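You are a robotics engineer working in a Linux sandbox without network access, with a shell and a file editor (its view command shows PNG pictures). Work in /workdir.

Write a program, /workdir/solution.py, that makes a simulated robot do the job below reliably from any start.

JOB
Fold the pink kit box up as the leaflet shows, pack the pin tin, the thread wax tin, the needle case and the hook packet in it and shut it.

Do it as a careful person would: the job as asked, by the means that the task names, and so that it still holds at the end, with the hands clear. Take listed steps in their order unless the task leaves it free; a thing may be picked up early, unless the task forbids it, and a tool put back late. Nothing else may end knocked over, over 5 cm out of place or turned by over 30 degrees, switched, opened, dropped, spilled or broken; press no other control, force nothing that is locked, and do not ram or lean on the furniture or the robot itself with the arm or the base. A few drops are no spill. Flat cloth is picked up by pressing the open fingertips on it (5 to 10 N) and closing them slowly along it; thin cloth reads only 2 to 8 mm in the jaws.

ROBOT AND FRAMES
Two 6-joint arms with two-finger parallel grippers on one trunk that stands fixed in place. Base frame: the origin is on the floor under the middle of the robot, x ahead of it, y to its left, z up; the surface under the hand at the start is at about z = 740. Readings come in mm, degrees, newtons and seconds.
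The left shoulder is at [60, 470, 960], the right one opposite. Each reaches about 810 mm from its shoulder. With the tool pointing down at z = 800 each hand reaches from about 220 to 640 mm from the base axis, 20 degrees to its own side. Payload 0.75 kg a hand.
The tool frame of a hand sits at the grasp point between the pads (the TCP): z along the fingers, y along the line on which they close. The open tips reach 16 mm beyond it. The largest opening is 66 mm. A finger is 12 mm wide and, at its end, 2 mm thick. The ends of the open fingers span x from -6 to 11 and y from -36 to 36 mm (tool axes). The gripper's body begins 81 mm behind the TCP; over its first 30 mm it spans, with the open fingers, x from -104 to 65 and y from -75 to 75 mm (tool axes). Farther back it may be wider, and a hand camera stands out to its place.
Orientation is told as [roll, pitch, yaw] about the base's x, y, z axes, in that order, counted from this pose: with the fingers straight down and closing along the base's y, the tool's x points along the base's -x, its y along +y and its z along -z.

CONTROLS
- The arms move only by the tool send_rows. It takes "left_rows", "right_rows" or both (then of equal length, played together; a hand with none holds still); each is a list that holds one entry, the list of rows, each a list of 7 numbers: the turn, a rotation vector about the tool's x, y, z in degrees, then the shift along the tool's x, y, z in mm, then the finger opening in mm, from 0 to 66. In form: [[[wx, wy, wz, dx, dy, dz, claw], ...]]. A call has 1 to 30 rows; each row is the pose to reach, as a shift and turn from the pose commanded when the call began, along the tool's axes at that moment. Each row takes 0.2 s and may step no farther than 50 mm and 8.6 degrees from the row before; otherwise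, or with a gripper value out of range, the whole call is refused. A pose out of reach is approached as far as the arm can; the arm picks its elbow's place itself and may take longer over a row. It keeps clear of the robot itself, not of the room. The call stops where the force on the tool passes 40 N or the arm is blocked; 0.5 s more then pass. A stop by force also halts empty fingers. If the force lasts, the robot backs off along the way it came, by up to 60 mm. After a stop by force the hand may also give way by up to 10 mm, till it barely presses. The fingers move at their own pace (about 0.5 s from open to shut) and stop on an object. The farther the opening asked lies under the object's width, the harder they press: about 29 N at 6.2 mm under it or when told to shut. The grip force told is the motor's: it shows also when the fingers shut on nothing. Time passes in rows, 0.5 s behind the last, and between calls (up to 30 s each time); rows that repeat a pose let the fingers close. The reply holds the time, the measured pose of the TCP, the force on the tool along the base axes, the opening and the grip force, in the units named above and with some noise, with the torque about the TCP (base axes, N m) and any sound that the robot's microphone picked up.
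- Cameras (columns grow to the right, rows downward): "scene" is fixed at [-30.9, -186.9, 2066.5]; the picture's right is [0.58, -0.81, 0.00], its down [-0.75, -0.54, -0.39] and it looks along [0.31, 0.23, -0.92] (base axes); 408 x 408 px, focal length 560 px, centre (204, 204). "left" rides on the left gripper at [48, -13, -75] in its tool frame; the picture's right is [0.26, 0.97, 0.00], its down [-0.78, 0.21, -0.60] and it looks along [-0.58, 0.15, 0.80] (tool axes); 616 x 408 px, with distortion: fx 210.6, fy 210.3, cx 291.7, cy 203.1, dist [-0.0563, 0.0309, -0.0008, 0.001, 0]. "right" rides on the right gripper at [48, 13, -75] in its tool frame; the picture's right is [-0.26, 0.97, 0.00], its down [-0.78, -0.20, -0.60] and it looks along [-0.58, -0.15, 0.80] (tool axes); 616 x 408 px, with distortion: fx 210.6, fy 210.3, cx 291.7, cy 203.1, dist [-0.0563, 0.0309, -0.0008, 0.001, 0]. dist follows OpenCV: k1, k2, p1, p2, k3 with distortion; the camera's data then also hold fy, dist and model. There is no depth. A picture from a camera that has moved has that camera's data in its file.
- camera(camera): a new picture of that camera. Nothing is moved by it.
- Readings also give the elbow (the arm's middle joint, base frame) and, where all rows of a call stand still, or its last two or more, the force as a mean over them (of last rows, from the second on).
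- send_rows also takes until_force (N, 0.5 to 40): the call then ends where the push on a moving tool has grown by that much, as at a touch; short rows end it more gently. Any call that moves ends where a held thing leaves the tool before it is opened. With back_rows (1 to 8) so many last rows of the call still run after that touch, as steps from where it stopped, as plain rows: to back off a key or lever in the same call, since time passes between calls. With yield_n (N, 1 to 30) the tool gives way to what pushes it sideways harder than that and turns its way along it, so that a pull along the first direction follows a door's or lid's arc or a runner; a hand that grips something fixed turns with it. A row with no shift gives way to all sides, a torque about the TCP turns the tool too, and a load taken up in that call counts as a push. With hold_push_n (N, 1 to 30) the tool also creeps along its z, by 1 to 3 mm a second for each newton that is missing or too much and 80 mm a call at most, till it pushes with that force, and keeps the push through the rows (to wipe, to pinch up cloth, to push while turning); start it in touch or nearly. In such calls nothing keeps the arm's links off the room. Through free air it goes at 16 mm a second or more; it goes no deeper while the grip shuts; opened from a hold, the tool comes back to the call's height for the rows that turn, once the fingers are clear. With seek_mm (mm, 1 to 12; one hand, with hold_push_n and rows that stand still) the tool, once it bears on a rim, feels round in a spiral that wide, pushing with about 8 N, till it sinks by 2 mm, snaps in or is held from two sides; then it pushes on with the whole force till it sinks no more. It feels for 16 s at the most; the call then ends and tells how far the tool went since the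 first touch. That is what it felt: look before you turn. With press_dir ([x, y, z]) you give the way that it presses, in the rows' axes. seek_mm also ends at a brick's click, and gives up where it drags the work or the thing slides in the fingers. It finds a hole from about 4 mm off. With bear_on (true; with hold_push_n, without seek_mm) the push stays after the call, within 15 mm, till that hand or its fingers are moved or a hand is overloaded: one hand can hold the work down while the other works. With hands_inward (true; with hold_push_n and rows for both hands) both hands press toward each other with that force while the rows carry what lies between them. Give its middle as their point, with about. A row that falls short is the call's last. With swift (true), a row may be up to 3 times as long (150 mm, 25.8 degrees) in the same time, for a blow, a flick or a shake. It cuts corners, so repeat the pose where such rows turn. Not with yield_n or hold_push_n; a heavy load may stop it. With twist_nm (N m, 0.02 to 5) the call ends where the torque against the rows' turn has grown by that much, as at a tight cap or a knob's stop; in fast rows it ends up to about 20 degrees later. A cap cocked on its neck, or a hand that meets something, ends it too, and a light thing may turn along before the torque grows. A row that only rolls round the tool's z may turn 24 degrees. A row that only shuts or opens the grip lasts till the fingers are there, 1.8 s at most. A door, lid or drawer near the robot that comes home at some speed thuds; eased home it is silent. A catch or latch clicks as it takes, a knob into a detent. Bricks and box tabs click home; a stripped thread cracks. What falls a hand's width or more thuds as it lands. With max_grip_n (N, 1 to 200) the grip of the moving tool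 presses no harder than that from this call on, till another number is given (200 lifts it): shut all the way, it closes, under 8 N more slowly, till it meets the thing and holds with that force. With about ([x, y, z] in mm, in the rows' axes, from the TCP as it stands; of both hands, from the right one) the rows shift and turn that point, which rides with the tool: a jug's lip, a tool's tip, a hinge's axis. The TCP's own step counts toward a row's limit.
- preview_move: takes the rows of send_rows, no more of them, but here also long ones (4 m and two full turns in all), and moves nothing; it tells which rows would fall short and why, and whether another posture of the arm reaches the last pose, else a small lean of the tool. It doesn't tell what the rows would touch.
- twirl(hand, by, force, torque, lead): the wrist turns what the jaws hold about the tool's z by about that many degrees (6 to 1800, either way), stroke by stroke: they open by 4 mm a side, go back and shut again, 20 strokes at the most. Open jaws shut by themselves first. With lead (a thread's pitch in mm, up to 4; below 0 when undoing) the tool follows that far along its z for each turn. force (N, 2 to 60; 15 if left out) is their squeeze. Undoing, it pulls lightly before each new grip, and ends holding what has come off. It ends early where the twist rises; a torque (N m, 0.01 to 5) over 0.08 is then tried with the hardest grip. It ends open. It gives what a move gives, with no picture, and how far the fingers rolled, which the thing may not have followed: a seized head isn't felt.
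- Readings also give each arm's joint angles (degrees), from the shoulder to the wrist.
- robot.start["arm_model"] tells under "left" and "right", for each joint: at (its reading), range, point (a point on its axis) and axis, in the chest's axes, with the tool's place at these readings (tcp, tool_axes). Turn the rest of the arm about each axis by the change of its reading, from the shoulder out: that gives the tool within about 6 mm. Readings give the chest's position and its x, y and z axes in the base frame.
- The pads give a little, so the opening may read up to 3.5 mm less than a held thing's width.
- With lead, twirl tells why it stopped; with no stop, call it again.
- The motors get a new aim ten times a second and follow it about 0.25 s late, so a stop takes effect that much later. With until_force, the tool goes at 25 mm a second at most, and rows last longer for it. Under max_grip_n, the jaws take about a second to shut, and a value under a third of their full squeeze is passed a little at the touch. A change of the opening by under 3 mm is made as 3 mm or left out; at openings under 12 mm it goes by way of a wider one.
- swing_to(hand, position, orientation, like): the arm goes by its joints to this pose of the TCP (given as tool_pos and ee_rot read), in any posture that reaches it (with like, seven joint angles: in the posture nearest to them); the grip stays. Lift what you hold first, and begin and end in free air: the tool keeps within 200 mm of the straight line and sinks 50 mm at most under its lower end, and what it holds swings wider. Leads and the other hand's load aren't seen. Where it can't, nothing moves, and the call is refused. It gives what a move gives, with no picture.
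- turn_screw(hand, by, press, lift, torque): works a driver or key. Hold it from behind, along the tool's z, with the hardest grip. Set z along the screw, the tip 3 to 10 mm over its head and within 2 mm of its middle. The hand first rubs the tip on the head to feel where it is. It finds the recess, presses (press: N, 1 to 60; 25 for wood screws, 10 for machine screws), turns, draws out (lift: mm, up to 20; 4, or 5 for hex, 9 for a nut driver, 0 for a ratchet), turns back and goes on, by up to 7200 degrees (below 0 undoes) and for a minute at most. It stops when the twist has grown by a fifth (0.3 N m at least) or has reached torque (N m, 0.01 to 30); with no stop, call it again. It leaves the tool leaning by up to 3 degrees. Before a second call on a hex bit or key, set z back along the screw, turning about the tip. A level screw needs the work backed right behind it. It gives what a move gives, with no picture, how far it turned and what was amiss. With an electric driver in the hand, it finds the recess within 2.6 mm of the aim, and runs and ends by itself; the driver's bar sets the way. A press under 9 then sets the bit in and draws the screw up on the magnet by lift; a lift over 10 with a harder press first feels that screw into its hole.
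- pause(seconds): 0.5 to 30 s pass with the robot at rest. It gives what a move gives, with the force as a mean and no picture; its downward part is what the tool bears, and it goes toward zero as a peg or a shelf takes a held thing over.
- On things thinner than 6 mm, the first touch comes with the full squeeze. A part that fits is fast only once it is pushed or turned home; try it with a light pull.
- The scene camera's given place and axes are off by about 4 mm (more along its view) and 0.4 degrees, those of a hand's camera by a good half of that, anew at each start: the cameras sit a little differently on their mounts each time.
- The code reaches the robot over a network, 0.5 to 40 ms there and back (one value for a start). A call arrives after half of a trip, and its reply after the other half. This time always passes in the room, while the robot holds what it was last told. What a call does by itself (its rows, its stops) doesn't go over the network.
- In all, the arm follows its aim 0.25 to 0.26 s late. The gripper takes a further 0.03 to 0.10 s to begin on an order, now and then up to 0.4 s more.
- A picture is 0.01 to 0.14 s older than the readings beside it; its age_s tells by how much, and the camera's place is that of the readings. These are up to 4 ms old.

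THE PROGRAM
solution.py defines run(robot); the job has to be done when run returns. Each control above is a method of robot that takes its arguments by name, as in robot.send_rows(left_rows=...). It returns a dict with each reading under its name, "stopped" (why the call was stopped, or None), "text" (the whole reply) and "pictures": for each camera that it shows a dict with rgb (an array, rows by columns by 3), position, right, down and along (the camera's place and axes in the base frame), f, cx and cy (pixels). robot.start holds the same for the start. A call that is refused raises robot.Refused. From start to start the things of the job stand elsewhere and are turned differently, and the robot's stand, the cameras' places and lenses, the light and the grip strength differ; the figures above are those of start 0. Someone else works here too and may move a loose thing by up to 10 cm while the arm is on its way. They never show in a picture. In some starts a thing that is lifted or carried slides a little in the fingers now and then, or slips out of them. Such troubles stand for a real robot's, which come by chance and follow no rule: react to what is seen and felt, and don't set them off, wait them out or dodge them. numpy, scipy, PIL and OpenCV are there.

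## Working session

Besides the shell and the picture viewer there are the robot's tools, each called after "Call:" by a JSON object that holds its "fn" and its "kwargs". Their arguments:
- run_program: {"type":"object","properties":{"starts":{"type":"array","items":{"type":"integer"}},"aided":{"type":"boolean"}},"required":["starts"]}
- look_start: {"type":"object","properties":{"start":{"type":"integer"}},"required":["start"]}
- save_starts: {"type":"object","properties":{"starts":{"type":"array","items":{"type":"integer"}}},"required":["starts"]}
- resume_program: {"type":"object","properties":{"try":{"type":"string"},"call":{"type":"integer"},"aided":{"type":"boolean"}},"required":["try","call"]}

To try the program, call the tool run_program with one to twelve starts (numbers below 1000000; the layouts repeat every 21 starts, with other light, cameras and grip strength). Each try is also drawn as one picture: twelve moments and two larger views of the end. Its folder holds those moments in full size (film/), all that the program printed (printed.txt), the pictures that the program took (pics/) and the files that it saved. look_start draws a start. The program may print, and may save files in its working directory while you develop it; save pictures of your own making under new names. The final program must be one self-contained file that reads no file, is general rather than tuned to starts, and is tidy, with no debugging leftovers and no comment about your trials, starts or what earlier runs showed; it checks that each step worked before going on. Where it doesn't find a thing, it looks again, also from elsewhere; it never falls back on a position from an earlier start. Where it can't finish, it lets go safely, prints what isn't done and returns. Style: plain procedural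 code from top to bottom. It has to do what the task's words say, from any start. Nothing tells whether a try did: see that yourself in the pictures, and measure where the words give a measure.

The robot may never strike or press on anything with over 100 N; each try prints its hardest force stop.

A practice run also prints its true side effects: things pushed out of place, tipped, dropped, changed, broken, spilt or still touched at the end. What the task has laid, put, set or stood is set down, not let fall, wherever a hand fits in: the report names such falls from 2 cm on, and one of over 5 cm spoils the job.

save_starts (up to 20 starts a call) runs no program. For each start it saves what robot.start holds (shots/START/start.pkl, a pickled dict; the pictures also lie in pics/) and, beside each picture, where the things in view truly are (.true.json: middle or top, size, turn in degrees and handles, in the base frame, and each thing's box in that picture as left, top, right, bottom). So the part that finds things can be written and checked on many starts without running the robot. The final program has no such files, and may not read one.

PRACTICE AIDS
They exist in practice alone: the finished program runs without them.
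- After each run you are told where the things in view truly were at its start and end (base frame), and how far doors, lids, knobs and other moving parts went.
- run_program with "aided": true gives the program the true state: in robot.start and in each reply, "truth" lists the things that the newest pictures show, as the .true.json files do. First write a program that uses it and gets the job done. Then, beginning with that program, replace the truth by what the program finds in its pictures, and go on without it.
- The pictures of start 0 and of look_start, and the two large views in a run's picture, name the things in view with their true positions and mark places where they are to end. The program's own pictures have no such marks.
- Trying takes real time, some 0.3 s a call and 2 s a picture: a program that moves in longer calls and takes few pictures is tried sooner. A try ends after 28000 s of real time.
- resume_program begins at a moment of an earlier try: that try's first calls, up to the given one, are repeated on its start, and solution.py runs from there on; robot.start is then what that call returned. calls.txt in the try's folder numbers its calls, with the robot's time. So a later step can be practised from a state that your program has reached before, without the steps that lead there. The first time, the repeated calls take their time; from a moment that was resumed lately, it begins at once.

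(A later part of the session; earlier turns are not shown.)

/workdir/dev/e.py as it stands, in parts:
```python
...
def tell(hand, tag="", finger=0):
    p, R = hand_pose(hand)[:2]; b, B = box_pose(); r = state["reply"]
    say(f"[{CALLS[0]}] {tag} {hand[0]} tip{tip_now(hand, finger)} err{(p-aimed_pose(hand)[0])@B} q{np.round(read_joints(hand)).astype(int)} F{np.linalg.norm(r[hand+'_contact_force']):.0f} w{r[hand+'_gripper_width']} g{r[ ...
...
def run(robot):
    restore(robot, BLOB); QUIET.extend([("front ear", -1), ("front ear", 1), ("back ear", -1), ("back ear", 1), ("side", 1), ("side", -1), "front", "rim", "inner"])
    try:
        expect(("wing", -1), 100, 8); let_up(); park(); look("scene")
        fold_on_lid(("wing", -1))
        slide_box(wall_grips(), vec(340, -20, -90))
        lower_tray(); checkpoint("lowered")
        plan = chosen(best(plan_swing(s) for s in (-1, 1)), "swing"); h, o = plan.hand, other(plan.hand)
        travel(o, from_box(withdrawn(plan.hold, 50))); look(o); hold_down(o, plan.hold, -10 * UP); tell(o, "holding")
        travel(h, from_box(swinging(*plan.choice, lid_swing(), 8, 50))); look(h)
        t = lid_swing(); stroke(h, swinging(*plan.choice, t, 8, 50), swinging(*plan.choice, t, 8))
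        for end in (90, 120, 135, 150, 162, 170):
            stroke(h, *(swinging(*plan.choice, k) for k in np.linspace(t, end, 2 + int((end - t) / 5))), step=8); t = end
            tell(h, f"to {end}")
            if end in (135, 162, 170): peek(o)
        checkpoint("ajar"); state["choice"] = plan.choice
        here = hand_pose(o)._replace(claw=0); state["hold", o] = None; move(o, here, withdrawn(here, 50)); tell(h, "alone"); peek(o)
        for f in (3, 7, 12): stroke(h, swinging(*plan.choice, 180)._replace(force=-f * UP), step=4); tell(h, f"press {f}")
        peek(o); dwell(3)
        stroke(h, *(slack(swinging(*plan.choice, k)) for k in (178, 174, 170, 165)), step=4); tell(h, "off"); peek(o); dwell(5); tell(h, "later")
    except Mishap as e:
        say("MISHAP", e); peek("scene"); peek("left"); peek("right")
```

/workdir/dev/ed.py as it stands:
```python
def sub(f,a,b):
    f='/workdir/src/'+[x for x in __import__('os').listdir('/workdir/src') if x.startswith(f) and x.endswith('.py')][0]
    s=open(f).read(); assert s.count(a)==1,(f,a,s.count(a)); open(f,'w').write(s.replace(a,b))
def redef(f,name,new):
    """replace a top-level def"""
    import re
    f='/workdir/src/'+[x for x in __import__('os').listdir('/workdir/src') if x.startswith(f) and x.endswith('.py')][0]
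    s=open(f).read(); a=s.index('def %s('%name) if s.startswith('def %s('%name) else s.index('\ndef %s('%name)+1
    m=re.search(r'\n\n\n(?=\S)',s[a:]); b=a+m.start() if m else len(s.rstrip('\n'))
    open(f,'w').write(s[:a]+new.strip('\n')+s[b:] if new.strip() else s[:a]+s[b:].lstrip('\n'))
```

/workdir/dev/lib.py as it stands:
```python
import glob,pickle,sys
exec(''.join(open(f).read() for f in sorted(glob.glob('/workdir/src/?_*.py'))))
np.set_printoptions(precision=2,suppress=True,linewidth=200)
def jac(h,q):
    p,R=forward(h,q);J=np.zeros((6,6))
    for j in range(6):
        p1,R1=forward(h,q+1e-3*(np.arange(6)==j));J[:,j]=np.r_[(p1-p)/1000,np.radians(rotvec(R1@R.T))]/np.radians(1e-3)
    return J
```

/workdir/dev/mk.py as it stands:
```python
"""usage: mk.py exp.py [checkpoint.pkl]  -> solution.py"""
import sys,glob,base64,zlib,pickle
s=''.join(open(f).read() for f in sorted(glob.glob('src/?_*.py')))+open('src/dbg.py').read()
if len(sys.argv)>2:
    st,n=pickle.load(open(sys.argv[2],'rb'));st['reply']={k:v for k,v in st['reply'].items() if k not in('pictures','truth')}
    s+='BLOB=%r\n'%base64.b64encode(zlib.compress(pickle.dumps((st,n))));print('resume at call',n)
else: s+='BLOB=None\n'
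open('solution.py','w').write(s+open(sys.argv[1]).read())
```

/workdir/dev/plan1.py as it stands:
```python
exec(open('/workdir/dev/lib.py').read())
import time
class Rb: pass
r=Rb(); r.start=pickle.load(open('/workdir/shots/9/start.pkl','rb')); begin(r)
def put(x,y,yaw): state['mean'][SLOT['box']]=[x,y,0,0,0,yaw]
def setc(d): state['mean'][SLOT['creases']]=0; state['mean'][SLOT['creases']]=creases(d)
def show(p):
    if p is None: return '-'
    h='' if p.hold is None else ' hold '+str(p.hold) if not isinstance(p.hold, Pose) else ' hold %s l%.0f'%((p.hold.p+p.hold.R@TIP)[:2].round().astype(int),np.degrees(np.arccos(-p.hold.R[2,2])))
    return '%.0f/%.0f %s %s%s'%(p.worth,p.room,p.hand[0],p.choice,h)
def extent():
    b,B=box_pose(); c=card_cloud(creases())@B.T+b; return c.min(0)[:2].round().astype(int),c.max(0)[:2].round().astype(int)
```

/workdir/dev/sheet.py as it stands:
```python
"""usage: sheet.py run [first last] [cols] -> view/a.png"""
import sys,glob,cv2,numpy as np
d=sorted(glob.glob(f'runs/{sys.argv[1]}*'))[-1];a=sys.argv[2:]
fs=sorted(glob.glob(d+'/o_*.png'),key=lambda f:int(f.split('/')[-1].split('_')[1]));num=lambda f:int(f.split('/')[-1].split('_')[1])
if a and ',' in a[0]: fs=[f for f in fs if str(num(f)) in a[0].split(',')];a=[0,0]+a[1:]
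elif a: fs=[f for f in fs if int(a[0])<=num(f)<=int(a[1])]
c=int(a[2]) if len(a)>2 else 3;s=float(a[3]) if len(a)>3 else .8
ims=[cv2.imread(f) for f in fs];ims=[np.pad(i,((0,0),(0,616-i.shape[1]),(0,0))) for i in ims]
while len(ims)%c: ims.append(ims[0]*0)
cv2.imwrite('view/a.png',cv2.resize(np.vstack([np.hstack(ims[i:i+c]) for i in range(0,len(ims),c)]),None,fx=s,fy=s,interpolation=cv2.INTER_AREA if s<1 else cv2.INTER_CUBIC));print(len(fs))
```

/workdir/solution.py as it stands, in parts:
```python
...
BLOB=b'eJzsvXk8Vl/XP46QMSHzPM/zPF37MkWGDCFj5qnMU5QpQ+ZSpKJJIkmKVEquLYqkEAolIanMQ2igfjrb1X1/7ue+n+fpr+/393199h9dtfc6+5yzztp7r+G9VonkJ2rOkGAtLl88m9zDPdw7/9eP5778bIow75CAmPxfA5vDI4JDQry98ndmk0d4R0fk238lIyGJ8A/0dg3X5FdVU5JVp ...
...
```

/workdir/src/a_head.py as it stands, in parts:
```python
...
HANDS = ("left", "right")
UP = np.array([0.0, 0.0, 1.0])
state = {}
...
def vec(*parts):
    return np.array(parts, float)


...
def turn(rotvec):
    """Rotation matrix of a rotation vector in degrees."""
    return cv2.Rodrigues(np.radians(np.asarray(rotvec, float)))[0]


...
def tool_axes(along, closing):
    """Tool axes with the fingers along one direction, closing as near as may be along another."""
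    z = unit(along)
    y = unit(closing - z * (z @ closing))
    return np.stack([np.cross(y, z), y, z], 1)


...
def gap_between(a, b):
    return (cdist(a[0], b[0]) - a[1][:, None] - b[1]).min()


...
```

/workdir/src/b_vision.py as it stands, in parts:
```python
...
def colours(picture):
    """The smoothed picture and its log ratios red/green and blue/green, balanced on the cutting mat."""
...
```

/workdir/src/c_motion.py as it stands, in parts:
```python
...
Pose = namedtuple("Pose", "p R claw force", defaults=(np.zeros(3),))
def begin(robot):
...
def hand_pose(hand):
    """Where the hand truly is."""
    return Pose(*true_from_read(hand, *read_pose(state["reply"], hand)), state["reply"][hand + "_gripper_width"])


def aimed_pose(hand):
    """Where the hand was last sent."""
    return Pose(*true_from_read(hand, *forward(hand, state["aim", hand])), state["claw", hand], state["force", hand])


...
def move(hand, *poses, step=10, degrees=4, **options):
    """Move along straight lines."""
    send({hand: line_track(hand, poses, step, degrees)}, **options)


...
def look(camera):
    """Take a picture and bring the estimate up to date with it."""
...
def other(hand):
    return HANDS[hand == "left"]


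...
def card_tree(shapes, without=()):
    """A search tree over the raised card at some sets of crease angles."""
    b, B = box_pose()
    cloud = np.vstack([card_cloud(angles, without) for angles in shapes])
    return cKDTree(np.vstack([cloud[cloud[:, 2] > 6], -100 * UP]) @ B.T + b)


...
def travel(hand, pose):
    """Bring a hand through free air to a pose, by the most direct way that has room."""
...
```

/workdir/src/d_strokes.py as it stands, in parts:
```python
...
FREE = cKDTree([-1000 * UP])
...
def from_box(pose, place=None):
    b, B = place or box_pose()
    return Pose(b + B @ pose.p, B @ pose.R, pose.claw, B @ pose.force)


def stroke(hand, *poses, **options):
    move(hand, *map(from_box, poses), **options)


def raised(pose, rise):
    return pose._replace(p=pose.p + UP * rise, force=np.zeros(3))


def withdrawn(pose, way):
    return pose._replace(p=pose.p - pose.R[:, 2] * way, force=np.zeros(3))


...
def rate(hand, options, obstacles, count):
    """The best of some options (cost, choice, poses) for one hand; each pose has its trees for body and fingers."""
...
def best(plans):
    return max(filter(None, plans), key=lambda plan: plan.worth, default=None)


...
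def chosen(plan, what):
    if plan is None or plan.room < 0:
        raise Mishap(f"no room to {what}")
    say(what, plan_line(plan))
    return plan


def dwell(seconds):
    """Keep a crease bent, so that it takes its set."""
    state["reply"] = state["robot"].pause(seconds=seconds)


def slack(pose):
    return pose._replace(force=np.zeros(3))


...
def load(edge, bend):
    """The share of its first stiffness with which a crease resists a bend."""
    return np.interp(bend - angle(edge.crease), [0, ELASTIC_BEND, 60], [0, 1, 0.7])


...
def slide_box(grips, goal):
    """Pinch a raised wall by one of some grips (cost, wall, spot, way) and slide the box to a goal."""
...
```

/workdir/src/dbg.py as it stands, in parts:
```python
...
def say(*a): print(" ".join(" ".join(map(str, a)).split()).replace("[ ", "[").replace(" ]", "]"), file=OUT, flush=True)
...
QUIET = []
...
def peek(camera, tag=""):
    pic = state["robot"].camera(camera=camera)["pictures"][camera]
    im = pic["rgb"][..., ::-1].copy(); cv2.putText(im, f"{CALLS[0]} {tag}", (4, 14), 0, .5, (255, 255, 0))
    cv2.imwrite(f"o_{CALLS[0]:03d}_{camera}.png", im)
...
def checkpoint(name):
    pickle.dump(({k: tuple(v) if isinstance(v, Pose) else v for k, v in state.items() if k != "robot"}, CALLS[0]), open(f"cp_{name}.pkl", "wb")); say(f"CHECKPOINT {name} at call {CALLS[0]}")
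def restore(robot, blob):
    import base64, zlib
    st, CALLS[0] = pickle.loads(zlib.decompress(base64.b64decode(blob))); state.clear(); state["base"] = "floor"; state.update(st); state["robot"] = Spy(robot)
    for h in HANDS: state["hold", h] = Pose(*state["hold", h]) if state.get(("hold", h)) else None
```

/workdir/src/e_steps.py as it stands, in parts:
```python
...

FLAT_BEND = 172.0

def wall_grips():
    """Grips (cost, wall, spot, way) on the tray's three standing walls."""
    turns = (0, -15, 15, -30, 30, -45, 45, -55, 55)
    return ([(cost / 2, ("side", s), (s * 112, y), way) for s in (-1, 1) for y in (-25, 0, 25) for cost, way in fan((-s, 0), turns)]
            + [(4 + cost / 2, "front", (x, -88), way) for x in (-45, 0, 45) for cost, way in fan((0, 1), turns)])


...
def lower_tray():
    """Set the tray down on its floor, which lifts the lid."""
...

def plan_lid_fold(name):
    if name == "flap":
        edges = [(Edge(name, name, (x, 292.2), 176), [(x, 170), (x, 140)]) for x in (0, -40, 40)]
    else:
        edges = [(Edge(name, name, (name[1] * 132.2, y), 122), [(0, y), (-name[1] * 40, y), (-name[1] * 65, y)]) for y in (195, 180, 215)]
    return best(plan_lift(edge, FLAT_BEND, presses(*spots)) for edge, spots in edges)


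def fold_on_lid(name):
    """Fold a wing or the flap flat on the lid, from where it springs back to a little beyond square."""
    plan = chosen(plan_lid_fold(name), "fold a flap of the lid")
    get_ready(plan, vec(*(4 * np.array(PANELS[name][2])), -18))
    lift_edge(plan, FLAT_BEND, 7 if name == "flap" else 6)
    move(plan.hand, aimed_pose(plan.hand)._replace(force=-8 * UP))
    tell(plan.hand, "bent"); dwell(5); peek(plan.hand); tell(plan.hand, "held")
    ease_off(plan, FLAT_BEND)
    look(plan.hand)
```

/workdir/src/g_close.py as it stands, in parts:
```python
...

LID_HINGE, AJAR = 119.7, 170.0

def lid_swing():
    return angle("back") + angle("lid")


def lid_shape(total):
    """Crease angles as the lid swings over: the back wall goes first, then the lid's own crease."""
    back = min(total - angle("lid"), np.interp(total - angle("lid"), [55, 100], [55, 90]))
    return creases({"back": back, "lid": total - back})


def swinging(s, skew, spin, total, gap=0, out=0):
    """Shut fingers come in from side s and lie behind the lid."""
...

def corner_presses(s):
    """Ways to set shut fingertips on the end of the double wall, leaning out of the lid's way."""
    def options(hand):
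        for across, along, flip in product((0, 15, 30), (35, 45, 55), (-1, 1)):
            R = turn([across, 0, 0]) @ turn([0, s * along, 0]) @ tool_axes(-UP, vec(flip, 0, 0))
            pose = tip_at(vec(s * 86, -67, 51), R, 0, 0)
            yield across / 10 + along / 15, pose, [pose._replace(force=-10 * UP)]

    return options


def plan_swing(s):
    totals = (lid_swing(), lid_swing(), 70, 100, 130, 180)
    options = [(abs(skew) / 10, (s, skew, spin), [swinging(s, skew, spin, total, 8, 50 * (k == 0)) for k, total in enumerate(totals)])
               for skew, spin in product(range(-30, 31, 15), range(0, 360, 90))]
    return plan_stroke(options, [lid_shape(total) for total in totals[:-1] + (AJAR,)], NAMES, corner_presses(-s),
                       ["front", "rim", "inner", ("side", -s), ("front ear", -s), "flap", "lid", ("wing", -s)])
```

Call:
{"fn": "resume_program", "kwargs": {"try": "051_start9", "call": 319, "aided": true}}

```text
start 9: the program ran to its end; ended at 812 s after 70 calls; force stops 0; side effects: kitbox lid is still touched; picture: runs/052_start9/film.png
truly, at the start (base frame, mm): pink kit box middle [448.0, -71.0, 741.0], turned 0.0 degrees; pin tin middle [528.0, 374.0, 757.0], turned -88.0 degrees; pink kit box inside top [448.0, -69.0, 743.0], turned 0.0 degrees; thread wax tin middle [532.0, 294.0, 757.0], turned -88.0 degrees; needle case middle [455.0, 331.0, 757.0], turned -84.0 degrees; hook packet middle [382.0, 328.0, 757.0], turned -93.0 degrees; notions board middle [460.0, 331.0, 744.0], turned -88.0 degrees; pink kit box left side middle [328.0, -71.0, 741.0], turned to 0.0 degrees (shut 90.0, open 0.0); pink kit box left back ear middle [328.0, 25.0, 741.0], turned to 0.0 degrees (shut 90.0,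 open 0.0); pink kit box lid flap middle [449.0, 201.0, 741.0], turned to 0.0 degrees (shut 90.0, open 0.0); pink kit box left lid wing middle [339.0, 119.0, 741.0], turned to 0.0 degrees (shut 90.0, open 0.0); pink kit box left front ear middle [328.0, -168.0, 741.0], turned to -0.0 degrees (shut 90.0, open 0.0); pink kit box back wall middle [449.0, 25.0, 741.0], turned to -0.0 degrees (shut 90.0, open 0.0); pink kit box lid middle [449.0, 115.0, 741.0], turned to 0.0 degrees (shut 90.0, open 0.0); pink kit box front wall middle [448.0, -167.0, 741.0], turned to -0.0 degrees (shut 90.0, open 0.0); pink kit box wall top middle [448.0, -194.0, 741.0], turned to -0.0 degrees (shut 90.0, open 0.0)
truly, at the end (base frame, mm): pink kit box middle [332.0, -8.0, 741.0], turned -81.0 degrees; pin tin middle [528.0, 374.0, 757.0], turned -88.0 degrees; thread wax tin middle [532.0, 294.0, 757.0], turned -88.0 degrees; needle case middle [455.0, 331.0, 757.0], turned -84.0 degrees; hook packet middle [382.0, 328.0, 757.0], turned -93.0 degrees; pink kit box left lid wing middle [321.0, 80.0, 791.0], turned to 101.8 degrees (shut 90.0, open 0.0); pink kit box left side middle [316.0, 87.0, 766.0], turned to 90.7 degrees (shut 90.0, open 0.0); pink kit box lid middle [343.0, -6.0, 808.0], turned to 78.3 degrees (shut 90.0, open 0.0); pink kit box lid flap middle [279.0, -17.0, 806.0], turned to 101.8 degrees (shut 90.0, open 0.0); pink kit box left back ear middle [388.0, 72.0, 765.0], turned to 89.4 degrees (shut 90.0, open 0.0); pink kit box wall top middle [265.0, -19.0, 790.0], turned to 78.8 degrees (shut 90.0, open 0.0); pink kit box right side middle [348.0, -103.0, 766.0], turned to 90.2 degrees (shut 90.0, open 0.0); pink kit box inner wall middle [268.0, -18.0, 767.0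], turned to 100.2 degrees (shut 90.0, open 0.0); pink kit box front wall middle [261.0, -20.0, 766.0], turned to 89.5 degrees (shut 90.0, open 0.0); pink kit box back wall middle [405.0, 4.0, 766.0], turned to 85.8 degrees (shut 90.0, open 0.0); notions board middle [460.0, 331.0, 744.0], turned -88.0 degrees
truly, parts that move: pink kit box left side turns from 90 (shut) to 0 (open) degrees: 0 at the start, 0 to 91.6 on the way, 90.7 at the end; pink kit box left back ear turns from 90 (shut) to 0 (open) degrees: 0 at the start, 0 to 99 on the way, 89.4 at the end; pink kit box lid flap turns from 90 (shut) to 0 (open) degrees: 0 at the start, 0 to 172 on the way, 101.8 at the end; pink kit box left lid wing turns from 90 (shut) to 0 (open) degrees: 0 at the start, 0 to 172 on the way, 101.8 at the end; pink kit box left front ear turns from 90 (shut) to 0 (open) degrees: -0 at the start, -0 to -0 on the way, -0 at the end; pink kit box back wall turns from 90 (shut) to 0 (open) degrees: -0 at the start, -0.3 to 90.9 on the way, 85.8 at the end; pink kit box lid turns from 90 (shut) to 0 (open) degrees: 0 at the start, -0.6 to 92.9 on the way, 78.3 at the end; pink kit box front wall turns from 90 (shut) to 0 (open) degrees: -0 at the start, -0 to 90.5 on the way, 89.5 at the end
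```

```bash
cd /workdir; cat runs/052_start9/dbg.txt | cut -c1-200; tail -3 runs/052_start9/printed.txt
```

```text
[323] look scene 311/312 EST [310.6 -18.6 -90.7] back=42 flap=102 wwi-=3 wwi+=100 TRUE (338,-17,49,-90,t41) wwi+=102
fold a flap of the lid PLAN 15/17 l (Edge(crease=('wing', -1), panel=('wing', -1), spot=(-132.2, 180), width=122), 25, 1) hold [40 180] l15
[328] look left 284/313 EST [311.1 -18.7 -90.8] back=42 flap=102 wwi-=1 wwi+=100 TRUE (338,-17,49,-90,t41) back=41 flap=102 wwi-=3 wwi+=102
[330] push 8.0 l tip[-131.6 179.6 -0.4] err[-1.8 0.1 -0.1] q[39 57 57 8 59 36] F32 w57.7 g5.4 (338,-17,49,-90,t41) back=41 flap=102 wwi-=2 wwi+=102
[331] push 9.5 l tip[-131.4 179.6 -0.4] err[-1.2 0.2 -0.] q[39 57 56 8 60 36] F26 w58.2 g7.0 (338,-17,49,-90,t41) back=41 flap=102 wwi-=2 wwi+=102
[332] prised l tip[-127.3 180. 15.4] err[-7.9 0.8 -10.4] q[39 57 53 7 64 37] F36 w58.5 g7.7 (338,-17,49,-90,t41) back=41 flap=102 wwi-=26 wwi+=102
[333] more l tip[-124.9 180.6 20.4] err[-7.7 1.4 -14.] q[39 57 52 7 65 37] F17 w58.2 g6.9 (338,-17,49,-90,t41) back=41 flap=102 wwi-=34 wwi+=102
[335] look left 233/262 EST [313.3 -18.7 -91.] back=42 flap=102 wwi-=14 wwi+=100 TRUE (338,-17,49,-90,t41) back=41 flap=102 wwi-=14 wwi+=102
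[337] bent l tip[-57.9 181.2 6.] err[-0.2 0.8 0.6] q[38 58 57 23 52 26] F13 w14.3 g0.2 (338,-17,49,-90,t41) back=41 flap=102 wwi-=172 wwi+=102
[339] held l tip[-58. 181.2 6.] err[-0.3 0.8 0.6] q[38 58 57 23 52 26] F14 w14.3 g0.1 (338,-17,49,-90,t41) back=41 flap=102 wwi-=172 wwi+=102
[341] look left 265/271 EST [313. -18.2 -91.] back=42 flap=102 wwi-=101 wwi+=105 TRUE (338,-17,49,-90,t41) back=41 flap=102 wwi-=102 wwi+=102
take hold of the box PLAN 24/25 r (('side', 1), ((112, 0), array([-1. , 0.3]), -1))
[346] look right 59/59 EST [311.8 -18.5 -91.] back=42 flap=102 wwi-=101 wwi+=105 TRUE (337,-17,49,-90,t41) back=41 wwi+=102
[352] look right 206/206 EST [339.2 -19.2 -88.7] back=42 flap=102 wwi-=101 wwi+=105 TRUE (366,-17,48,-88,t40) back=40 wwi+=102
tip the tray PLAN 24/25 r (('side', 1), ((112, 0), array([-1. , 0.3]), 1))
[355] look right 143/159 EST [339.1 -18.7 -88.9] back=42 flap=102 wwi-=101 wwi+=105 TRUE (366,-17,48,-88,t40) back=40 wwi+=102
[362] look scene 253/254 EST [338.3 -17.9 -88.5] back=39 flap=102 wwi-=101 wwi+=105 TRUE (347,-16,1,-88) wwi-=102 wwi+=102
CHECKPOINT lowered at call 362
swing PLAN 18/20 l (-1, 0, 0) hold [86 -67] l35
[364] look right 318/323 EST [338.6 -17.7 -88.6] back=39 flap=102 wwi-=100 wwi+=105 TRUE (347,-16,1,-88) back=39 lid=-1 wwi+=102
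[367] holding r tip[85.7 -69.8 50.3] err[-0.2 -0.1 -0.4] q[49 20 126 76 20 -24] F14 w0.0 g23.7 (347,-15,2,-88) back=39 lid=-1 wwi+=102
[369] look left 0/2 EST [338.6 -17.7 -88.6] back=39 flap=102 wwi-=100 wwi+=105 TRUE (347,-15,2,-88) back=39 lid=-1 flap=102 wwi-=102
[371] to 90 l tip[-67.5 95.1 135.2] err[-1.4 -1.4 -9.5] q[32 33 100 88 49 -123] F13 w0.0 g25.4 (349,-17,2,-90,t1) lid=5 flap=102 wwi-=102 wwi+=102
[372] to 120 l tip[-70.9 30.2 128.7] err[-4.7 0.7 -8.] q[39 24 110 80 37 -114] F12 w0.0 g25.5 (345,-14,5,-87,t2) lid=27 flap=102 wwi-=102 wwi+=102
[373] to 135 l tip[-70.3 4.7 115.2] err[-4.1 -0.1 -5.2] q[43 22 112 76 32 -108] F10 w0.0 g26.1 (337,-9,2,-83,t1) lid=39 flap=102 wwi-=102 wwi+=102
[375] to 150 l tip[-70.1 -12.2 96.5] err[-3.9 0.1 -4.3] q[47 23 113 69 28 -101] F5 w0.0 g25.9 (335,-8,2,-82) lid=56 flap=102 wwi-=102 wwi+=102
[376] to 162 l tip[-70.7 -21.7 77.5] err[-4.5 0.3 -4.6] q[49 24 113 65 26 -96] F5 w0.0 g25.7 (334,-8,2,-81) lid=71 flap=102 wwi-=102 wwi+=102
[378] to 170 l tip[-70.5 -25.1 64.8] err[-4.3 0.9 -3.7] q[49 26 114 70 24 -101] F6 w0.0 g25.3 (334,-8,2,-81) lid=80 flap=102 wwi-=102 wwi+=102
CHECKPOINT ajar at call 379
[380] alone l tip[-71.1 -25.5 63.2] err[-4.9 0.5 -5.3] q[49 26 114 70 24 -101] F4 w0.0 g26.1 (333,-8,1,-81) lid=81 flap=102 wwi-=102 wwi+=102
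[382] press 3 l tip[-70. -26.3 47.1] err[-3.9 2. -3.8] q[49 28 114 77 23 -109] F9 w0.0 g25.6 (334,-8,1,-81) back=90 lid=93 flap=102 wwi-=102
[383] press 7 l tip[-70.4 -26.5 46.7] err[-4.2 1.8 -4.1] q[49 28 114 77 23 -109] F10 w0.0 g25.9 (334,-8,1,-81) back=90 lid=93 flap=102 wwi-=102
[384] press 12 l tip[-71.1 -26.9 46.6] err[-4.8 1.5 -4.2] q[49 28 114 76 23 -108] F15 w0.0 g25.8 (333,-8,1,-81) back=91 lid=93 flap=102 wwi-=102
[387] off l tip[-69.9 -23.4 71.] err[-3.7 0.4 -6.] q[49 25 113 67 25 -99] F7 w0.0 g26.0 (332,-8,1,-81) lid=80 flap=102 wwi-=102 wwi+=102
[389] later l tip[-69.1 -22. 73.3] err[-2.9 1.7 -3.7] q[49 25 113 67 25 -98] F7 w0.0 g25.6 (332,-8,1,-81) lid=78 flap=102 wwi-=102 wwi+=102
```

```bash
cd /workdir; python3 - <<'E'
exec(open('/workdir/dev/ed.py').read())
redef('g_','corner_presses','''
def planted(x, flip, lean):
    """Both fingertips stand on the double wall, the hand leaning out to the front."""
    R = turn([lean, 0, 0]) @ tool_axes(-UP, vec(flip, 0, 0))
    corner = min((vec(side, 0, 16) for side in (-2, 7.5)), key=lambda point: R[2] @ point)
    return Pose(vec(x, -68.5, 51) - R @ corner, R, 34)
''')
redef('g_','plan_swing','''
def plan_swing(s):
    totals = (lid_swing(), lid_swing(), 70, 100, 130, 180)
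    options = [(abs(skew) / 10, (s, skew, spin), [swinging(s, skew, spin, total, 8, 50 * (k == 0)) for k, total in enumerate(totals)])
               for skew, spin in product(range(-30, 31, 15), range(0, 360, 90))]
    plans = []
    for hand in HANDS:
        works = rate(hand, options, [(card_tree([lid_shape(total)]), FREE) for total in totals], 8)
        stands = [(abs(x) / 8, (x, flip), [planted(x, flip, lean)._replace(force=-12 * UP) for lean in LEVER])
                  for x in (0, -15 * s, -30 * s) for flip in (-1, 1)]
        for work, stand in product(works, rate(other(hand), stands, [(card_tree([lid_shape(TUCKING)]), FREE)] * 2, 6)):
            room = min(work.room, stand.room, 0.7 * gap_between(work.balls, stand.balls))
            plans.append(work._replace(worth=room - work.room + work.worth - stand.room + stand.worth, room=room, hold=stand.choice))
    return best(plans)
''')
sub('g_','LID_HINGE, AJAR = 119.7, 170.0','LID_HINGE, TUCKING, AJAR = 119.7, 148.0, 172.0\nLEVER = 48.0, 15.0')
sub('e_','FLAT_BEND = 172.0','LID_FOLDS = {"flap": 120.0, ("wing", -1): 172.0, ("wing", 1): 172.0}')
s=open('src/e_steps.py').read(); a=s.index('def plan_lid_fold'); s=s[:a]+s[a:].replace('FLAT_BEND','LID_FOLDS[name]').replace('''    move(plan.hand, aimed_pose(plan.hand)._replace(force=-8 * UP))
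''','''    if LID_FOLDS[name] > 160:
        move(plan.hand, aimed_pose(plan.hand)._replace(force=-8 * UP))
'''); open('src/e_steps.py','w').write(s)
E
cat > /tmp/t.py <<'E'
exec(open('/workdir/dev/plan1.py').read())
np.set_printoptions(precision=1, suppress=True, linewidth=200, legacy="1.25")
T={("side",1):90,("side",-1):90,"front":90,"rim":90,"inner":90}
for s in (-1,1): T["front ear",s]=90; T["back ear",s]=86
for pl in [(350,-20,-90),(375,-20,-90),(350,-20,-75),(350,-20,-60),(350,-50,-60),(370,-50,-60),(350,-50,-45),(370,-50,-45),(370,-80,-30),(350,0,-110),(350,20,-120)]:
    put(*pl); setc({**T,"back":38,"flap":70,("wing",1):103,("wing",-1):103}); print(pl,extent(),[show(plan_swing(s)) for s in (-1,1)])
E
time python3 /tmp/t.py
```

```text
(350, -20, -90) (array([ 278, -116]), array([564,  76])) ['-', '-']
(375, -20, -90) (array([ 303, -116]), array([589,  76])) ['7/10 l (-1, 15, 0) hold (15, -1)', '7/9 r (1, 0, 270) hold (-15, -1)']
(350, -20, -75) (array([ 256, -132]), array([581, 124])) ['-7/-3 l (-1, 0, 90) hold (30, -1)', '-']
(350, -20, -60) (array([ 240, -139]), array([581, 166])) ['5/12 l (-1, -30, 0) hold (30, -1)', '-']
(350, -50, -60) (array([ 240, -169]), array([581, 136])) ['5/12 l (-1, -30, 0) hold (30, -1)', '-']
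(370, -50, -60) (array([ 260, -169]), array([601, 136])) ['18/25 l (-1, -30, 0) hold (30, -1)', '-']
(350, -50, -45) (array([ 231, -169]), array([566, 166])) ['-', '-']
(370, -50, -45) (array([ 251, -169]), array([586, 166])) ['-', '-']
(370, -80, -30) (array([ 251, -190]), array([556, 151])) ['-', '-']
(350, 0, -110) (array([ 250, -159]), array([582, 115])) ['-11/-8 l (-1, 30, 270) hold (0, -1)', '-1/2 r (1, 0, 90) hold (-30, -1)']
(350, 20, -120) (array([ 240, -166]), array([581, 139])) ['-', '5/12 r (1, 30, 180) hold (-30, -1)']
real	0m3.300s
user	0m3.227s
sys	0m0.088s
```

```bash
cd /workdir; cat dev/common.py > dev/e.py; cat >> dev/e.py <<'E'
def closing():
        plan = chosen(best(plan_swing(s) for s in (-1, 1)), "swing"); h, o = plan.hand, other(plan.hand)
        stand = planted(*plan.hold, LEVER[0])
        travel(o, from_box(raised(stand, 45))); look(o); stroke(o, raised(stand, 10)); look(o)
        stroke(o, raised(stand, 4), stand._replace(force=-6 * UP), step=4); tell(o, "landed")
        move(o, hand_pose(o)._replace(claw=34, force=-12 * UP)); tell(o, "holding"); peek(o)
        travel(h, from_box(swinging(*plan.choice, lid_swing(), 8, 50)))
        t = lid_swing(); stroke(h, swinging(*plan.choice, t, 8, 50), swinging(*plan.choice, t, 8))
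        for end in (120, 135, TUCKING):
            stroke(h, *(swinging(*plan.choice, k) for k in np.linspace(t, end, 2 + int((end - t) / 5))), step=8); t = end
            tell(h, f"to {end}"); peek(o)
        state["choice"] = plan.choice, plan.hold, h; checkpoint("swept")
        for lean in (30, 22, 15):
            stroke(o, planted(*plan.hold, lean)._replace(force=-12 * UP), degrees=3); tell(o, f"lean {lean}")
        peek(o); peek(h)
        for end in (160, AJAR):
            stroke(h, *(swinging(*plan.choice, k)._replace(force=-4 * UP) for k in np.linspace(t, end, 5)), step=8); t = end
            tell(h, f"to {end}")
        peek(o); peek(h); checkpoint("ajar")
        away = planted(*plan.hold, 35); stroke(o, away._replace(force=-3 * UP), withdrawn(away, 50)); tell(h, "alone")
        for f in (4, 10): stroke(h, swinging(*plan.choice, 182)._replace(force=-f * UP), step=4); tell(h, f"press {f}")
        dwell(5); peek(o)
        stroke(h, slack(swinging(*plan.choice, 180)), raised(swinging(*plan.choice, 180), 25), step=4); tell(h, "off"); peek(o); dwell(10); tell(h, "later"); dwell(30); tell(h, "later"); peek(o)
def run(robot):
    restore(robot, BLOB); QUIET.extend([("front ear", -1), ("front ear", 1), ("back ear", -1), ("back ear", 1), ("side", 1), ("side", -1), "front", "rim", "inner"])
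    try:
        fold_on_lid("flap")
        slide_box(wall_grips(), vec(300, -20, -90))
        for s in (-1, 1):
            fold_on_lid(("wing", s))
        slide_box(wall_grips(), vec(370, -50, -60))
        lower_tray(); checkpoint("lowered")
        closing()
    except Mishap as e:
        say("MISHAP", e); peek("scene"); peek("left"); peek("right")
E
python3 dev/mk.py dev/e.py runs/051_start9/cp_tipped.pkl
```

```text
resume at call 255
```

Call:
{"fn": "resume_program", "kwargs": {"try": "051_start9", "call": 255, "aided": true}}

```text
start 9: the program ran to its end; ended at 796 s after 118 calls; force stops 0; side effects: none; picture: runs/053_start9/film.png
truly, at the start (base frame, mm): pink kit box middle [448.0, -71.0, 741.0], turned 0.0 degrees; pin tin middle [528.0, 374.0, 757.0], turned -88.0 degrees; pink kit box inside top [448.0, -69.0, 743.0], turned 0.0 degrees; thread wax tin middle [532.0, 294.0, 757.0], turned -88.0 degrees; needle case middle [455.0, 331.0, 757.0], turned -84.0 degrees; hook packet middle [382.0, 328.0, 757.0], turned -93.0 degrees; notions board middle [460.0, 331.0, 744.0], turned -88.0 degrees; pink kit box left side middle [328.0, -71.0, 741.0], turned to 0.0 degrees (shut 90.0, open 0.0); pink kit box left back ear middle [328.0, 25.0, 741.0], turned to 0.0 degrees (shut 90.0, open 0.0); pink kit box lid flap middle [449.0, 201.0, 741.0], turned to 0.0 degrees (shut 90.0, open 0.0); pink kit box left lid wing middle [339.0, 119.0, 741.0], turned to 0.0 degrees (shut 90.0, open 0.0); pink kit box left front ear middle [328.0, -168.0, 741.0], turned to -0.0 degrees (shut 90.0, open 0.0); pink kit box back wall middle [449.0, 25.0, 741.0], turned to -0.0 degrees (shut 90.0, open 0.0); pink kit box lid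 middle [449.0, 115.0, 741.0], turned to 0.0 degrees (shut 90.0, open 0.0); pink kit box front wall middle [448.0, -167.0, 741.0], turned to -0.0 degrees (shut 90.0, open 0.0); pink kit box wall top middle [448.0, -194.0, 741.0], turned to -0.0 degrees (shut 90.0, open 0.0)
truly, at the end (base frame, mm): pink kit box middle [370.0, -47.0, 741.0], turned -62.0 degrees; pin tin middle [528.0, 374.0, 757.0], turned -88.0 degrees; pink kit box inside top [371.0, -46.0, 743.0], turned -62.0 degrees; thread wax tin middle [532.0, 294.0, 757.0], turned -88.0 degrees; needle case middle [455.0, 331.0, 757.0], turned -84.0 degrees; hook packet middle [382.0, 328.0, 757.0], turned -93.0 degrees; pink kit box left lid wing middle [333.0, 34.0, 768.0], turned to 102.0 degrees (shut 90.0, open 0.0); pink kit box left side middle [325.0, 38.0, 766.0], turned to 91.6 degrees (shut 90.0, open 0.0); pink kit box wall top middle [309.0, -78.0, 790.0], turned to 76.8 degrees (shut 90.0, open 0.0); pink kit box lid middle [376.0, -43.0, 786.0], turned to 95.2 degrees (shut 90.0, open 0.0); pink kit box front wall middle [306.0, -80.0, 766.0], turned to 89.6 degrees (shut 90.0, open 0.0); pink kit box inner wall middle [312.0, -77.0, 767.0], turned to 102.2 degrees (shut 90.0, open 0.0); pink kit box lid flap middle [316.0, -75.0, 763.0], turned to 84.5 degrees (shut 90.0, open 0.0); pink kit box back wall middle [434.0, -13.0, 766.0], turned to 87.6 degrees (shut 90.0, open 0.0); pink kit box right side middle [415.0, -132.0, 766.0], turned to 89.7 degrees (shut 90.0, open 0.0); notions board middle [460.0, 331.0, 744.0], turned -88.0 degrees
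truly, parts that move: pink kit box left side turns from 90 (shut) to 0 (open) degrees: 0 at the start, 0 to 91.6 on the way, 91.6 at the end; pink kit box left back ear turns from 90 (shut) to 0 (open) degrees: 0 at the start, 0 to 99 on the way, 89.5 at the end; pink kit box lid flap turns from 90 (shut) to 0 (open) degrees: 0 at the start, 0 to 121 on the way, 84.5 at the end; pink kit box left lid wing turns from 90 (shut) to 0 (open) degrees: 0 at the start, 0 to 172 on the way, 102 at the end; pink kit box left front ear turns from 90 (shut) to 0 (open) degrees: -0 at the start, -0 to 89.6 on the way, 89.6 at the end; pink kit box back wall turns from 90 (shut) to 0 (open) degrees: -0 at the start, -0.3 to 90.9 on the way, 87.6 at the end; pink kit box lid turns from 90 (shut) to 0 (open) degrees: 0 at the start, -0.5 to 95.2 on the way, 95.2 at the end; pink kit box front wall turns from 90 (shut) to 0 (open) degrees: -0 at the start, -0 to 90.5 on the way, 89.6 at the end
```

```bash
cd /workdir; cat runs/053_start9/dbg.txt | cut -c1-180 | awk '/CHECKPOINT lowered/{f=1} f||/bent|prised|more|MISHAP/'; tail -3 runs/053_start9/printed.txt
```

```text
[265] prised l tip[-40.4 283.8 22.7] err[0. 5.6 -1.9] q[33 51 64 11 66 -8] F17 w57.1 g7.2 (376,-65,50,-38,t43) back=43 flap=34
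[268] bent l tip[-38.7 227.7 26.3] err[1.2 -1.7 0.5] q[31 53 63 25 70 -16] F16 w22.1 g0.1 (376,-65,50,-38,t43) back=43 flap=121
[291] prised l tip[-129.4 181.2 15.3] err[-10.5 2.3 -10.6] q[40 55 57 8 62 38] F37 w57.7 g8.6 (326,-16,49,-90,t42) back=42 flap=70 wwi-=24
[292] more l tip[-121.6 181.1 27.6] err[-5.3 1.8 -7.] q[40 54 56 7 63 38] F11 w56.6 g4.6 (326,-16,49,-90,t42) back=42 flap=70 wwi-=45
[296] bent l tip[-57.2 181.2 5.9] err[0.2 0.9 -0.1] q[39 56 61 23 49 25] F13 w13.4 g0.0 (326,-16,49,-90,t42) back=42 flap=70 wwi-=172
[310] prised r tip[126.1 212.8 14.9] err[7.6 -1.1 -10.9] q[35 54 58 10 59 32] F36 w57.1 g8.2 (326,-17,49,-90,t42) back=42 flap=70 wwi-=102 wwi+=23
[311] more r tip[119.8 212.7 26.] err[3.5 -1.3 -9.] q[35 54 56 10 61 33] F16 w56.6 g5.4 (326,-17,49,-90,t42) back=42 flap=70 wwi-=102 wwi+=41
[315] bent r tip[53. 212.4 6.4] err[-3.2 -2.9 -1.4] q[35 55 61 26 48 19] F12 w12.6 g0.1 (326,-17,49,-90,t42) back=42 flap=70 wwi-=102 wwi+=172
CHECKPOINT lowered at call 338
swing PLAN 10/14 l (-1, -15, 90) hold (15, -1)
[340] look right 252/259 EST [360.7 -48.2 -63.8] back=39 flap=71 wwi-=100 wwi+=103 TRUE (368,-46,1,-63) back=39 wwi+=102
[342] look right 204/236 EST [360.5 -48.3 -63.9] back=39 flap=71 wwi-=100 wwi+=103 TRUE (368,-46,1,-63) back=39 wwi+=102
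[343] landed r tip[13.7 -66.1 51.1] err[-1. 0.2 0.9] q[72 25 126 -106 29 142] F15 w35.8 g0.0 (368,-46,1,-63) back=39 wwi+=102
[344] holding r tip[13.3 -66.9 50.9] err[-0.5 -0.7 -0.3] q[72 25 126 -104 29 141] F19 w35.8 g0.1 (368,-46,2,-63) back=39 wwi+=102
[349] to 120 l tip[-69.6 27.7 130.7] err[-3.4 0.9 -6.3] q[46 23 113 95 25 -27] F6 w0.0 g25.8 (368,-46,2,-63) lid=31 flap=70 wwi-=102 wwi+=102
[351] to 135 l tip[-69.9 6.3 117.] err[-3.7 1.5 -5.2] q[50 23 111 84 21 -15] F9 w0.0 g26.0 (368,-46,2,-63) lid=46 flap=70 wwi-=102 wwi+=102
[353] to 148.0 l tip[-69.8 -8.6 99.1] err[-3.7 1.9 -5.8] q[53 25 110 72 17 -1] F7 w0.0 g25.5 (368,-46,2,-63) lid=59 flap=70 wwi-=102 wwi+=102
CHECKPOINT swept at call 354
[355] lean 30 r tip[13.7 -67.7 50.4] err[-1.4 -3.2 -0.6] q[66 23 117 -51 21 83] F16 w35.3 g0.0 (368,-46,1,-63) lid=65 flap=73 wwi-=102 wwi+=102
[356] lean 22 r tip[14.1 -67.2 49.7] err[-1. -2.9 -1.2] q[64 25 111 -27 26 59] F20 w35.3 g0.1 (368,-46,1,-63) lid=64 flap=87 wwi-=102 wwi+=102
[357] lean 15 r tip[13.6 -67.6 49.7] err[-1.4 -3.5 -1.3] q[62 26 106 -14 33 45] F19 w35.6 g0.1 (368,-46,2,-63) lid=63 flap=94 wwi-=102 wwi+=102
[360] to 160 l tip[-73.1 -16.4 76.6] err[-6.9 4.4 -9.2] q[55 27 108 58 16 14] F11 w0.0 g25.7 (368,-46,1,-63) lid=73 flap=100 wwi-=102 wwi+=102
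[361] to 172.0 l tip[-72.6 -22.5 55.5] err[-6.2 4.3 -9.5] q[56 30 108 68 14 4] F6 w0.0 g25.9 (368,-46,1,-63) lid=88 flap=91 wwi-=102 wwi+=102
CHECKPOINT ajar at call 363
[364] alone l tip[-73.1 -23.2 54.6] err[-6.8 3.6 -10.5] q[56 30 108 68 14 4] F2 w0.0 g25.4 (369,-45,2,-63) back=87 lid=90 flap=89 wwi-=102 wwi+=102
[365] press 4 l tip[-71. -24.1 44.2] err[-4.8 4.3 -3.2] q[56 32 108 78 13 -6] F13 w0.0 g25.8 (370,-46,1,-62) back=88 lid=95 flap=85 wwi-=102 wwi+=102
[366] press 10 l tip[-71.1 -23.9 43.9] err[-4.9 4.4 -3.4] q[56 32 108 77 13 -6] F16 w0.0 g25.1 (370,-46,1,-62) back=88 lid=95 flap=85 wwi-=102 wwi+=102
[369] off l tip[-71.3 -24.9 68.6] err[-5. 3.4 -7.1] q[56 29 108 63 15 10] F6 w0.0 g25.9 (370,-47,1,-62) back=88 lid=95 flap=84 wwi-=102 wwi+=102
[371] later l tip[-68.9 -25.4 72.8] err[-2.7 2.9 -3.] q[56 28 108 62 15 10] F6 w0.0 g26.1 (370,-47,1,-62) back=88 lid=95 flap=84 wwi-=102 wwi+=102
[372] later l tip[-67.4 -25.8 78.] err[-1.3 2.6 2.3] q[56 28 108 62 15 10] F4 w0.0 g26.0 (370,-47,1,-62) back=88 lid=95 flap=84 wwi-=102 wwi+=102
```

```bash
cd /workdir; python3 dev/sheet.py 053_start9 354,358,359,362,368,373 3 0.7
```

```text
6
```

View /workdir/view/a.png

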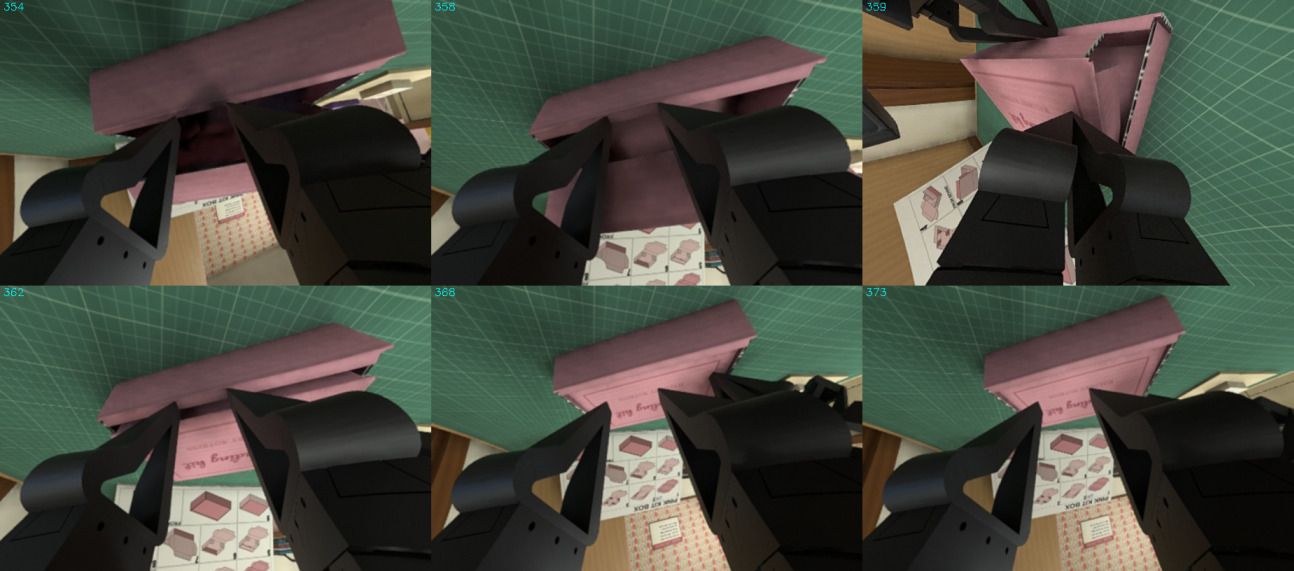

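```bash
cd /workdir; cat dev/lib.py; cat > /tmp/t.py <<'E'
import cv2,json,glob,numpy as np
rows=[]
for cam,sz in(('left',230),('scene',230)):
  ims=[]
  for n in (0,2,3,5,7,8,11,13,16,19):
    f=glob.glob(f'/workdir/shots/{n}/pics/*{cam}.png')[0]; im=cv2.imread(f); t=json.load(open(f[:-4]+'.true.json'))['things']
    b=[x for x in t if x['name']=='notions board']
    if not b: ims.append(np.zeros((sz,sz,3),np.uint8)); continue
    l,tp,r,bt=b[0]['box']; c=((l+r)//2,(tp+bt)//2); h=max(r-l,bt-tp)//2+6
    ims.append(cv2.resize(cv2.getRectSubPix(im,(2*h,2*h),c),(sz,sz),interpolation=cv2.INTER_CUBIC))
  rows+= [np.hstack(ims[:5]),np.hstack(ims[5:])]
cv2.imwrite('/workdir/view/a.png',np.vstack(rows))
E
python3 /tmp/t.py
```

```text
import glob,pickle,sys
exec(''.join(open(f).read() for f in sorted(glob.glob('/workdir/src/?_*.py'))))
np.set_printoptions(precision=2,suppress=True,linewidth=200)
def jac(h,q):
    p,R=forward(h,q);J=np.zeros((6,6))
    for j in range(6):
        p1,R1=forward(h,q+1e-3*(np.arange(6)==j));J[:,j]=np.r_[(p1-p)/1000,np.radians(rotvec(R1@R.T))]/np.radians(1e-3)
    return J
```

View /workdir/view/a.png

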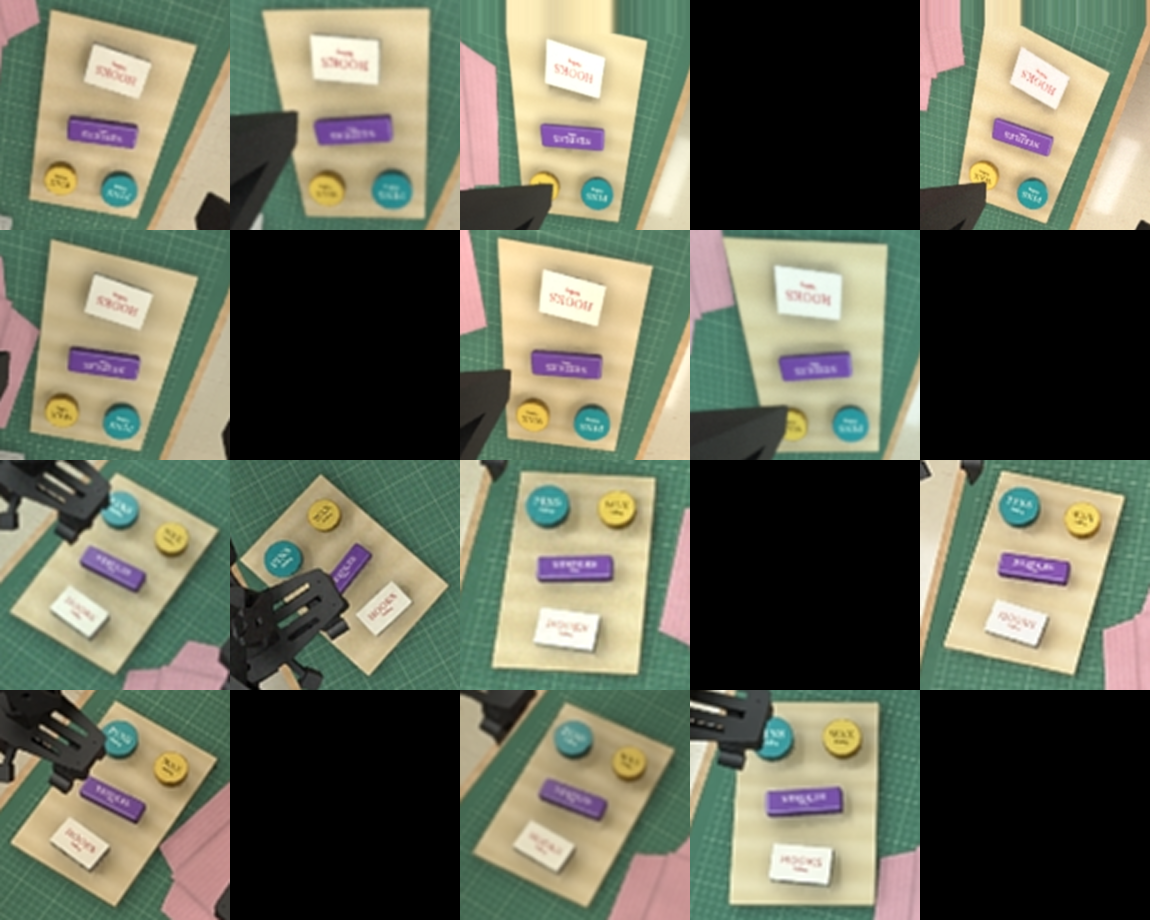

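```bash
cd /workdir; cat > /tmp/t.py <<'E'
exec(open('/workdir/dev/lib.py').read())
import json
class Rb: pass
S={}
for n in range(20):
    r=Rb(); r.start=pickle.load(open(f'/workdir/shots/{n}/start.pkl','rb')); begin(r)
    names=set()
    for cam in('scene','left'):
        t={x['name']:x for x in json.load(open(glob.glob(f'/workdir/shots/{n}/pics/*{cam}.true.json')[0]))['things']}; names|={k for k in t if not k.startswith('pink')}
        pic=r.start['pictures'][cam]; im,red,blue=colours(pic)
        for k in('pin tin','thread wax tin','needle case','hook packet'):
            if k in t:
                l,tp,rr,b=t[k]['box']; c=((l+rr)//2,(tp+b)//2)
                if c[1]<4: continue
                sl=np.s_[c[1]-4:c[1]+5,c[0]-4:c[0]+5]
                S.setdefault((k,cam),[]).append([np.median(red[sl]),np.median(blue[sl]),np.median(im[sl][...,1])])
        if 'needle case' in t and 'hook packet' in t:
            c=((np.array(t['needle case']['box'])+t['hook packet']['box']).reshape(2,2).mean(0)/2).astype(int); sl=np.s_[c[1]-1:c[1]+2,c[0]-1:c[0]+2]
            S.setdefault(('board',cam),[]).append([np.median(red[sl]),np.median(blue[sl]),np.median(im[sl][...,1])])
        if cam=='scene': ts=t
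    print(n,len(names),[ (k[:3],[int(v) for v in ts[k]['centre'][:2]],int(ts[k]['yaw']),[int(v) for v in ts[k]['size']]) for k in ('pin tin','needle case','hook packet','notions board') if k in ts] if n in(0,5,11,19,7) else '',end='; ')
print()
for k,v in sorted(S.items()): print(k,len(v),np.percentile(v,[10,50,90],axis=0).T.round(2).tolist())
cv2.imwrite('/workdir/view/a.png',np.hstack([cv2.imread(glob.glob(f'/workdir/shots/{n}/pics/*scene.png')[0]) for n in(5,11,19)]))
E
python3 /tmp/t.py
```

```text
0 5 [('pin', [511, 339], -87, [50, 49, 18]), ('nee', [439, 295], -83, [85, 28, 18]), ('hoo', [366, 291], -92, [65, 40, 18]), ('not', [444, 295], -87, [160, 240, 8])]; 1 4 ; 2 5 ; 3 5 ; 4 5 ; 5 4 [('pin', [505, 376], -86, [50, 49, 18]), ('nee', [434, 330], -82, [85, 28, 18]), ('hoo', [361, 325], -91, [65, 40, 18])]; 6 4 ; 7 5 [('pin', [528, 326], -95, [50, 49, 18]), ('nee', [449, 293], -91, [85, 28, 18]), ('hoo', [377, 299], -100, [65, 40, 18]), ('not', [454, 292], -95, [160, 240, 8])]; 8 5 ; 9 5 ; 10 4 ; 11 4 [('pin', [544, 311], -94, [50, 49, 18]), ('nee', [467, 277], -90, [85, 28, 18]), ('hoo', [394, 282], -99, [65, 40, 18])]; 12 4 ; 13 5 ; 14 4 ; 15 4 ; 16 5 ; 17 4 ; 18 4 ; 19 4 [('pin', [504, 346], -90, [50, 49, 18]), ('nee', [429, 306], -86, [85, 28, 18]), ('hoo', [356, 306], -95, [65, 40, 18])]; 
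('board', 'left') 20 [[0.05, 0.06, 0.07], [-0.31, -0.29, -0.28], [153.0, 176.5, 196.62]]
('board', 'scene') 20 [[0.05, 0.05, 0.07], [-0.3, -0.27, -0.22], [64.33, 162.0, 195.09]]
('hook packet', 'left') 20 [[0.02, 0.08, 0.1], [-0.13, -0.12, -0.1], [185.78, 210.9, 228.47]]
('hook packet', 'scene') 20 [[-0.01, 0.03, 0.06], [-0.12, -0.11, -0.06], [187.39, 204.46, 238.49]]
('needle case', 'left') 20 [[0.23, 0.26, 0.28], [0.39, 0.45, 0.47], [91.66, 100.92, 125.42]]
('needle case', 'scene') 20 [[0.08, 0.22, 0.25], [0.14, 0.39, 0.44], [78.37, 100.48, 116.47]]
('pin tin', 'left') 20 [[-0.75, -0.73, -0.65], [-0.05, -0.04, -0.03], [144.01, 163.6, 178.77]]
('pin tin', 'scene') 20 [[-0.67, -0.58, -0.39], [-0.04, -0.03, -0.03], [139.94, 160.77, 183.5]]
('thread wax tin', 'left') 20 [[0.1, 0.13, 0.14], [-0.88, -0.87, -0.79], [131.14, 169.24, 188.08]]
('thread wax tin', 'scene') 20 [[0.09, 0.11, 0.12], [-0.84, -0.79, -0.64], [153.76, 163.57, 195.82]]
```

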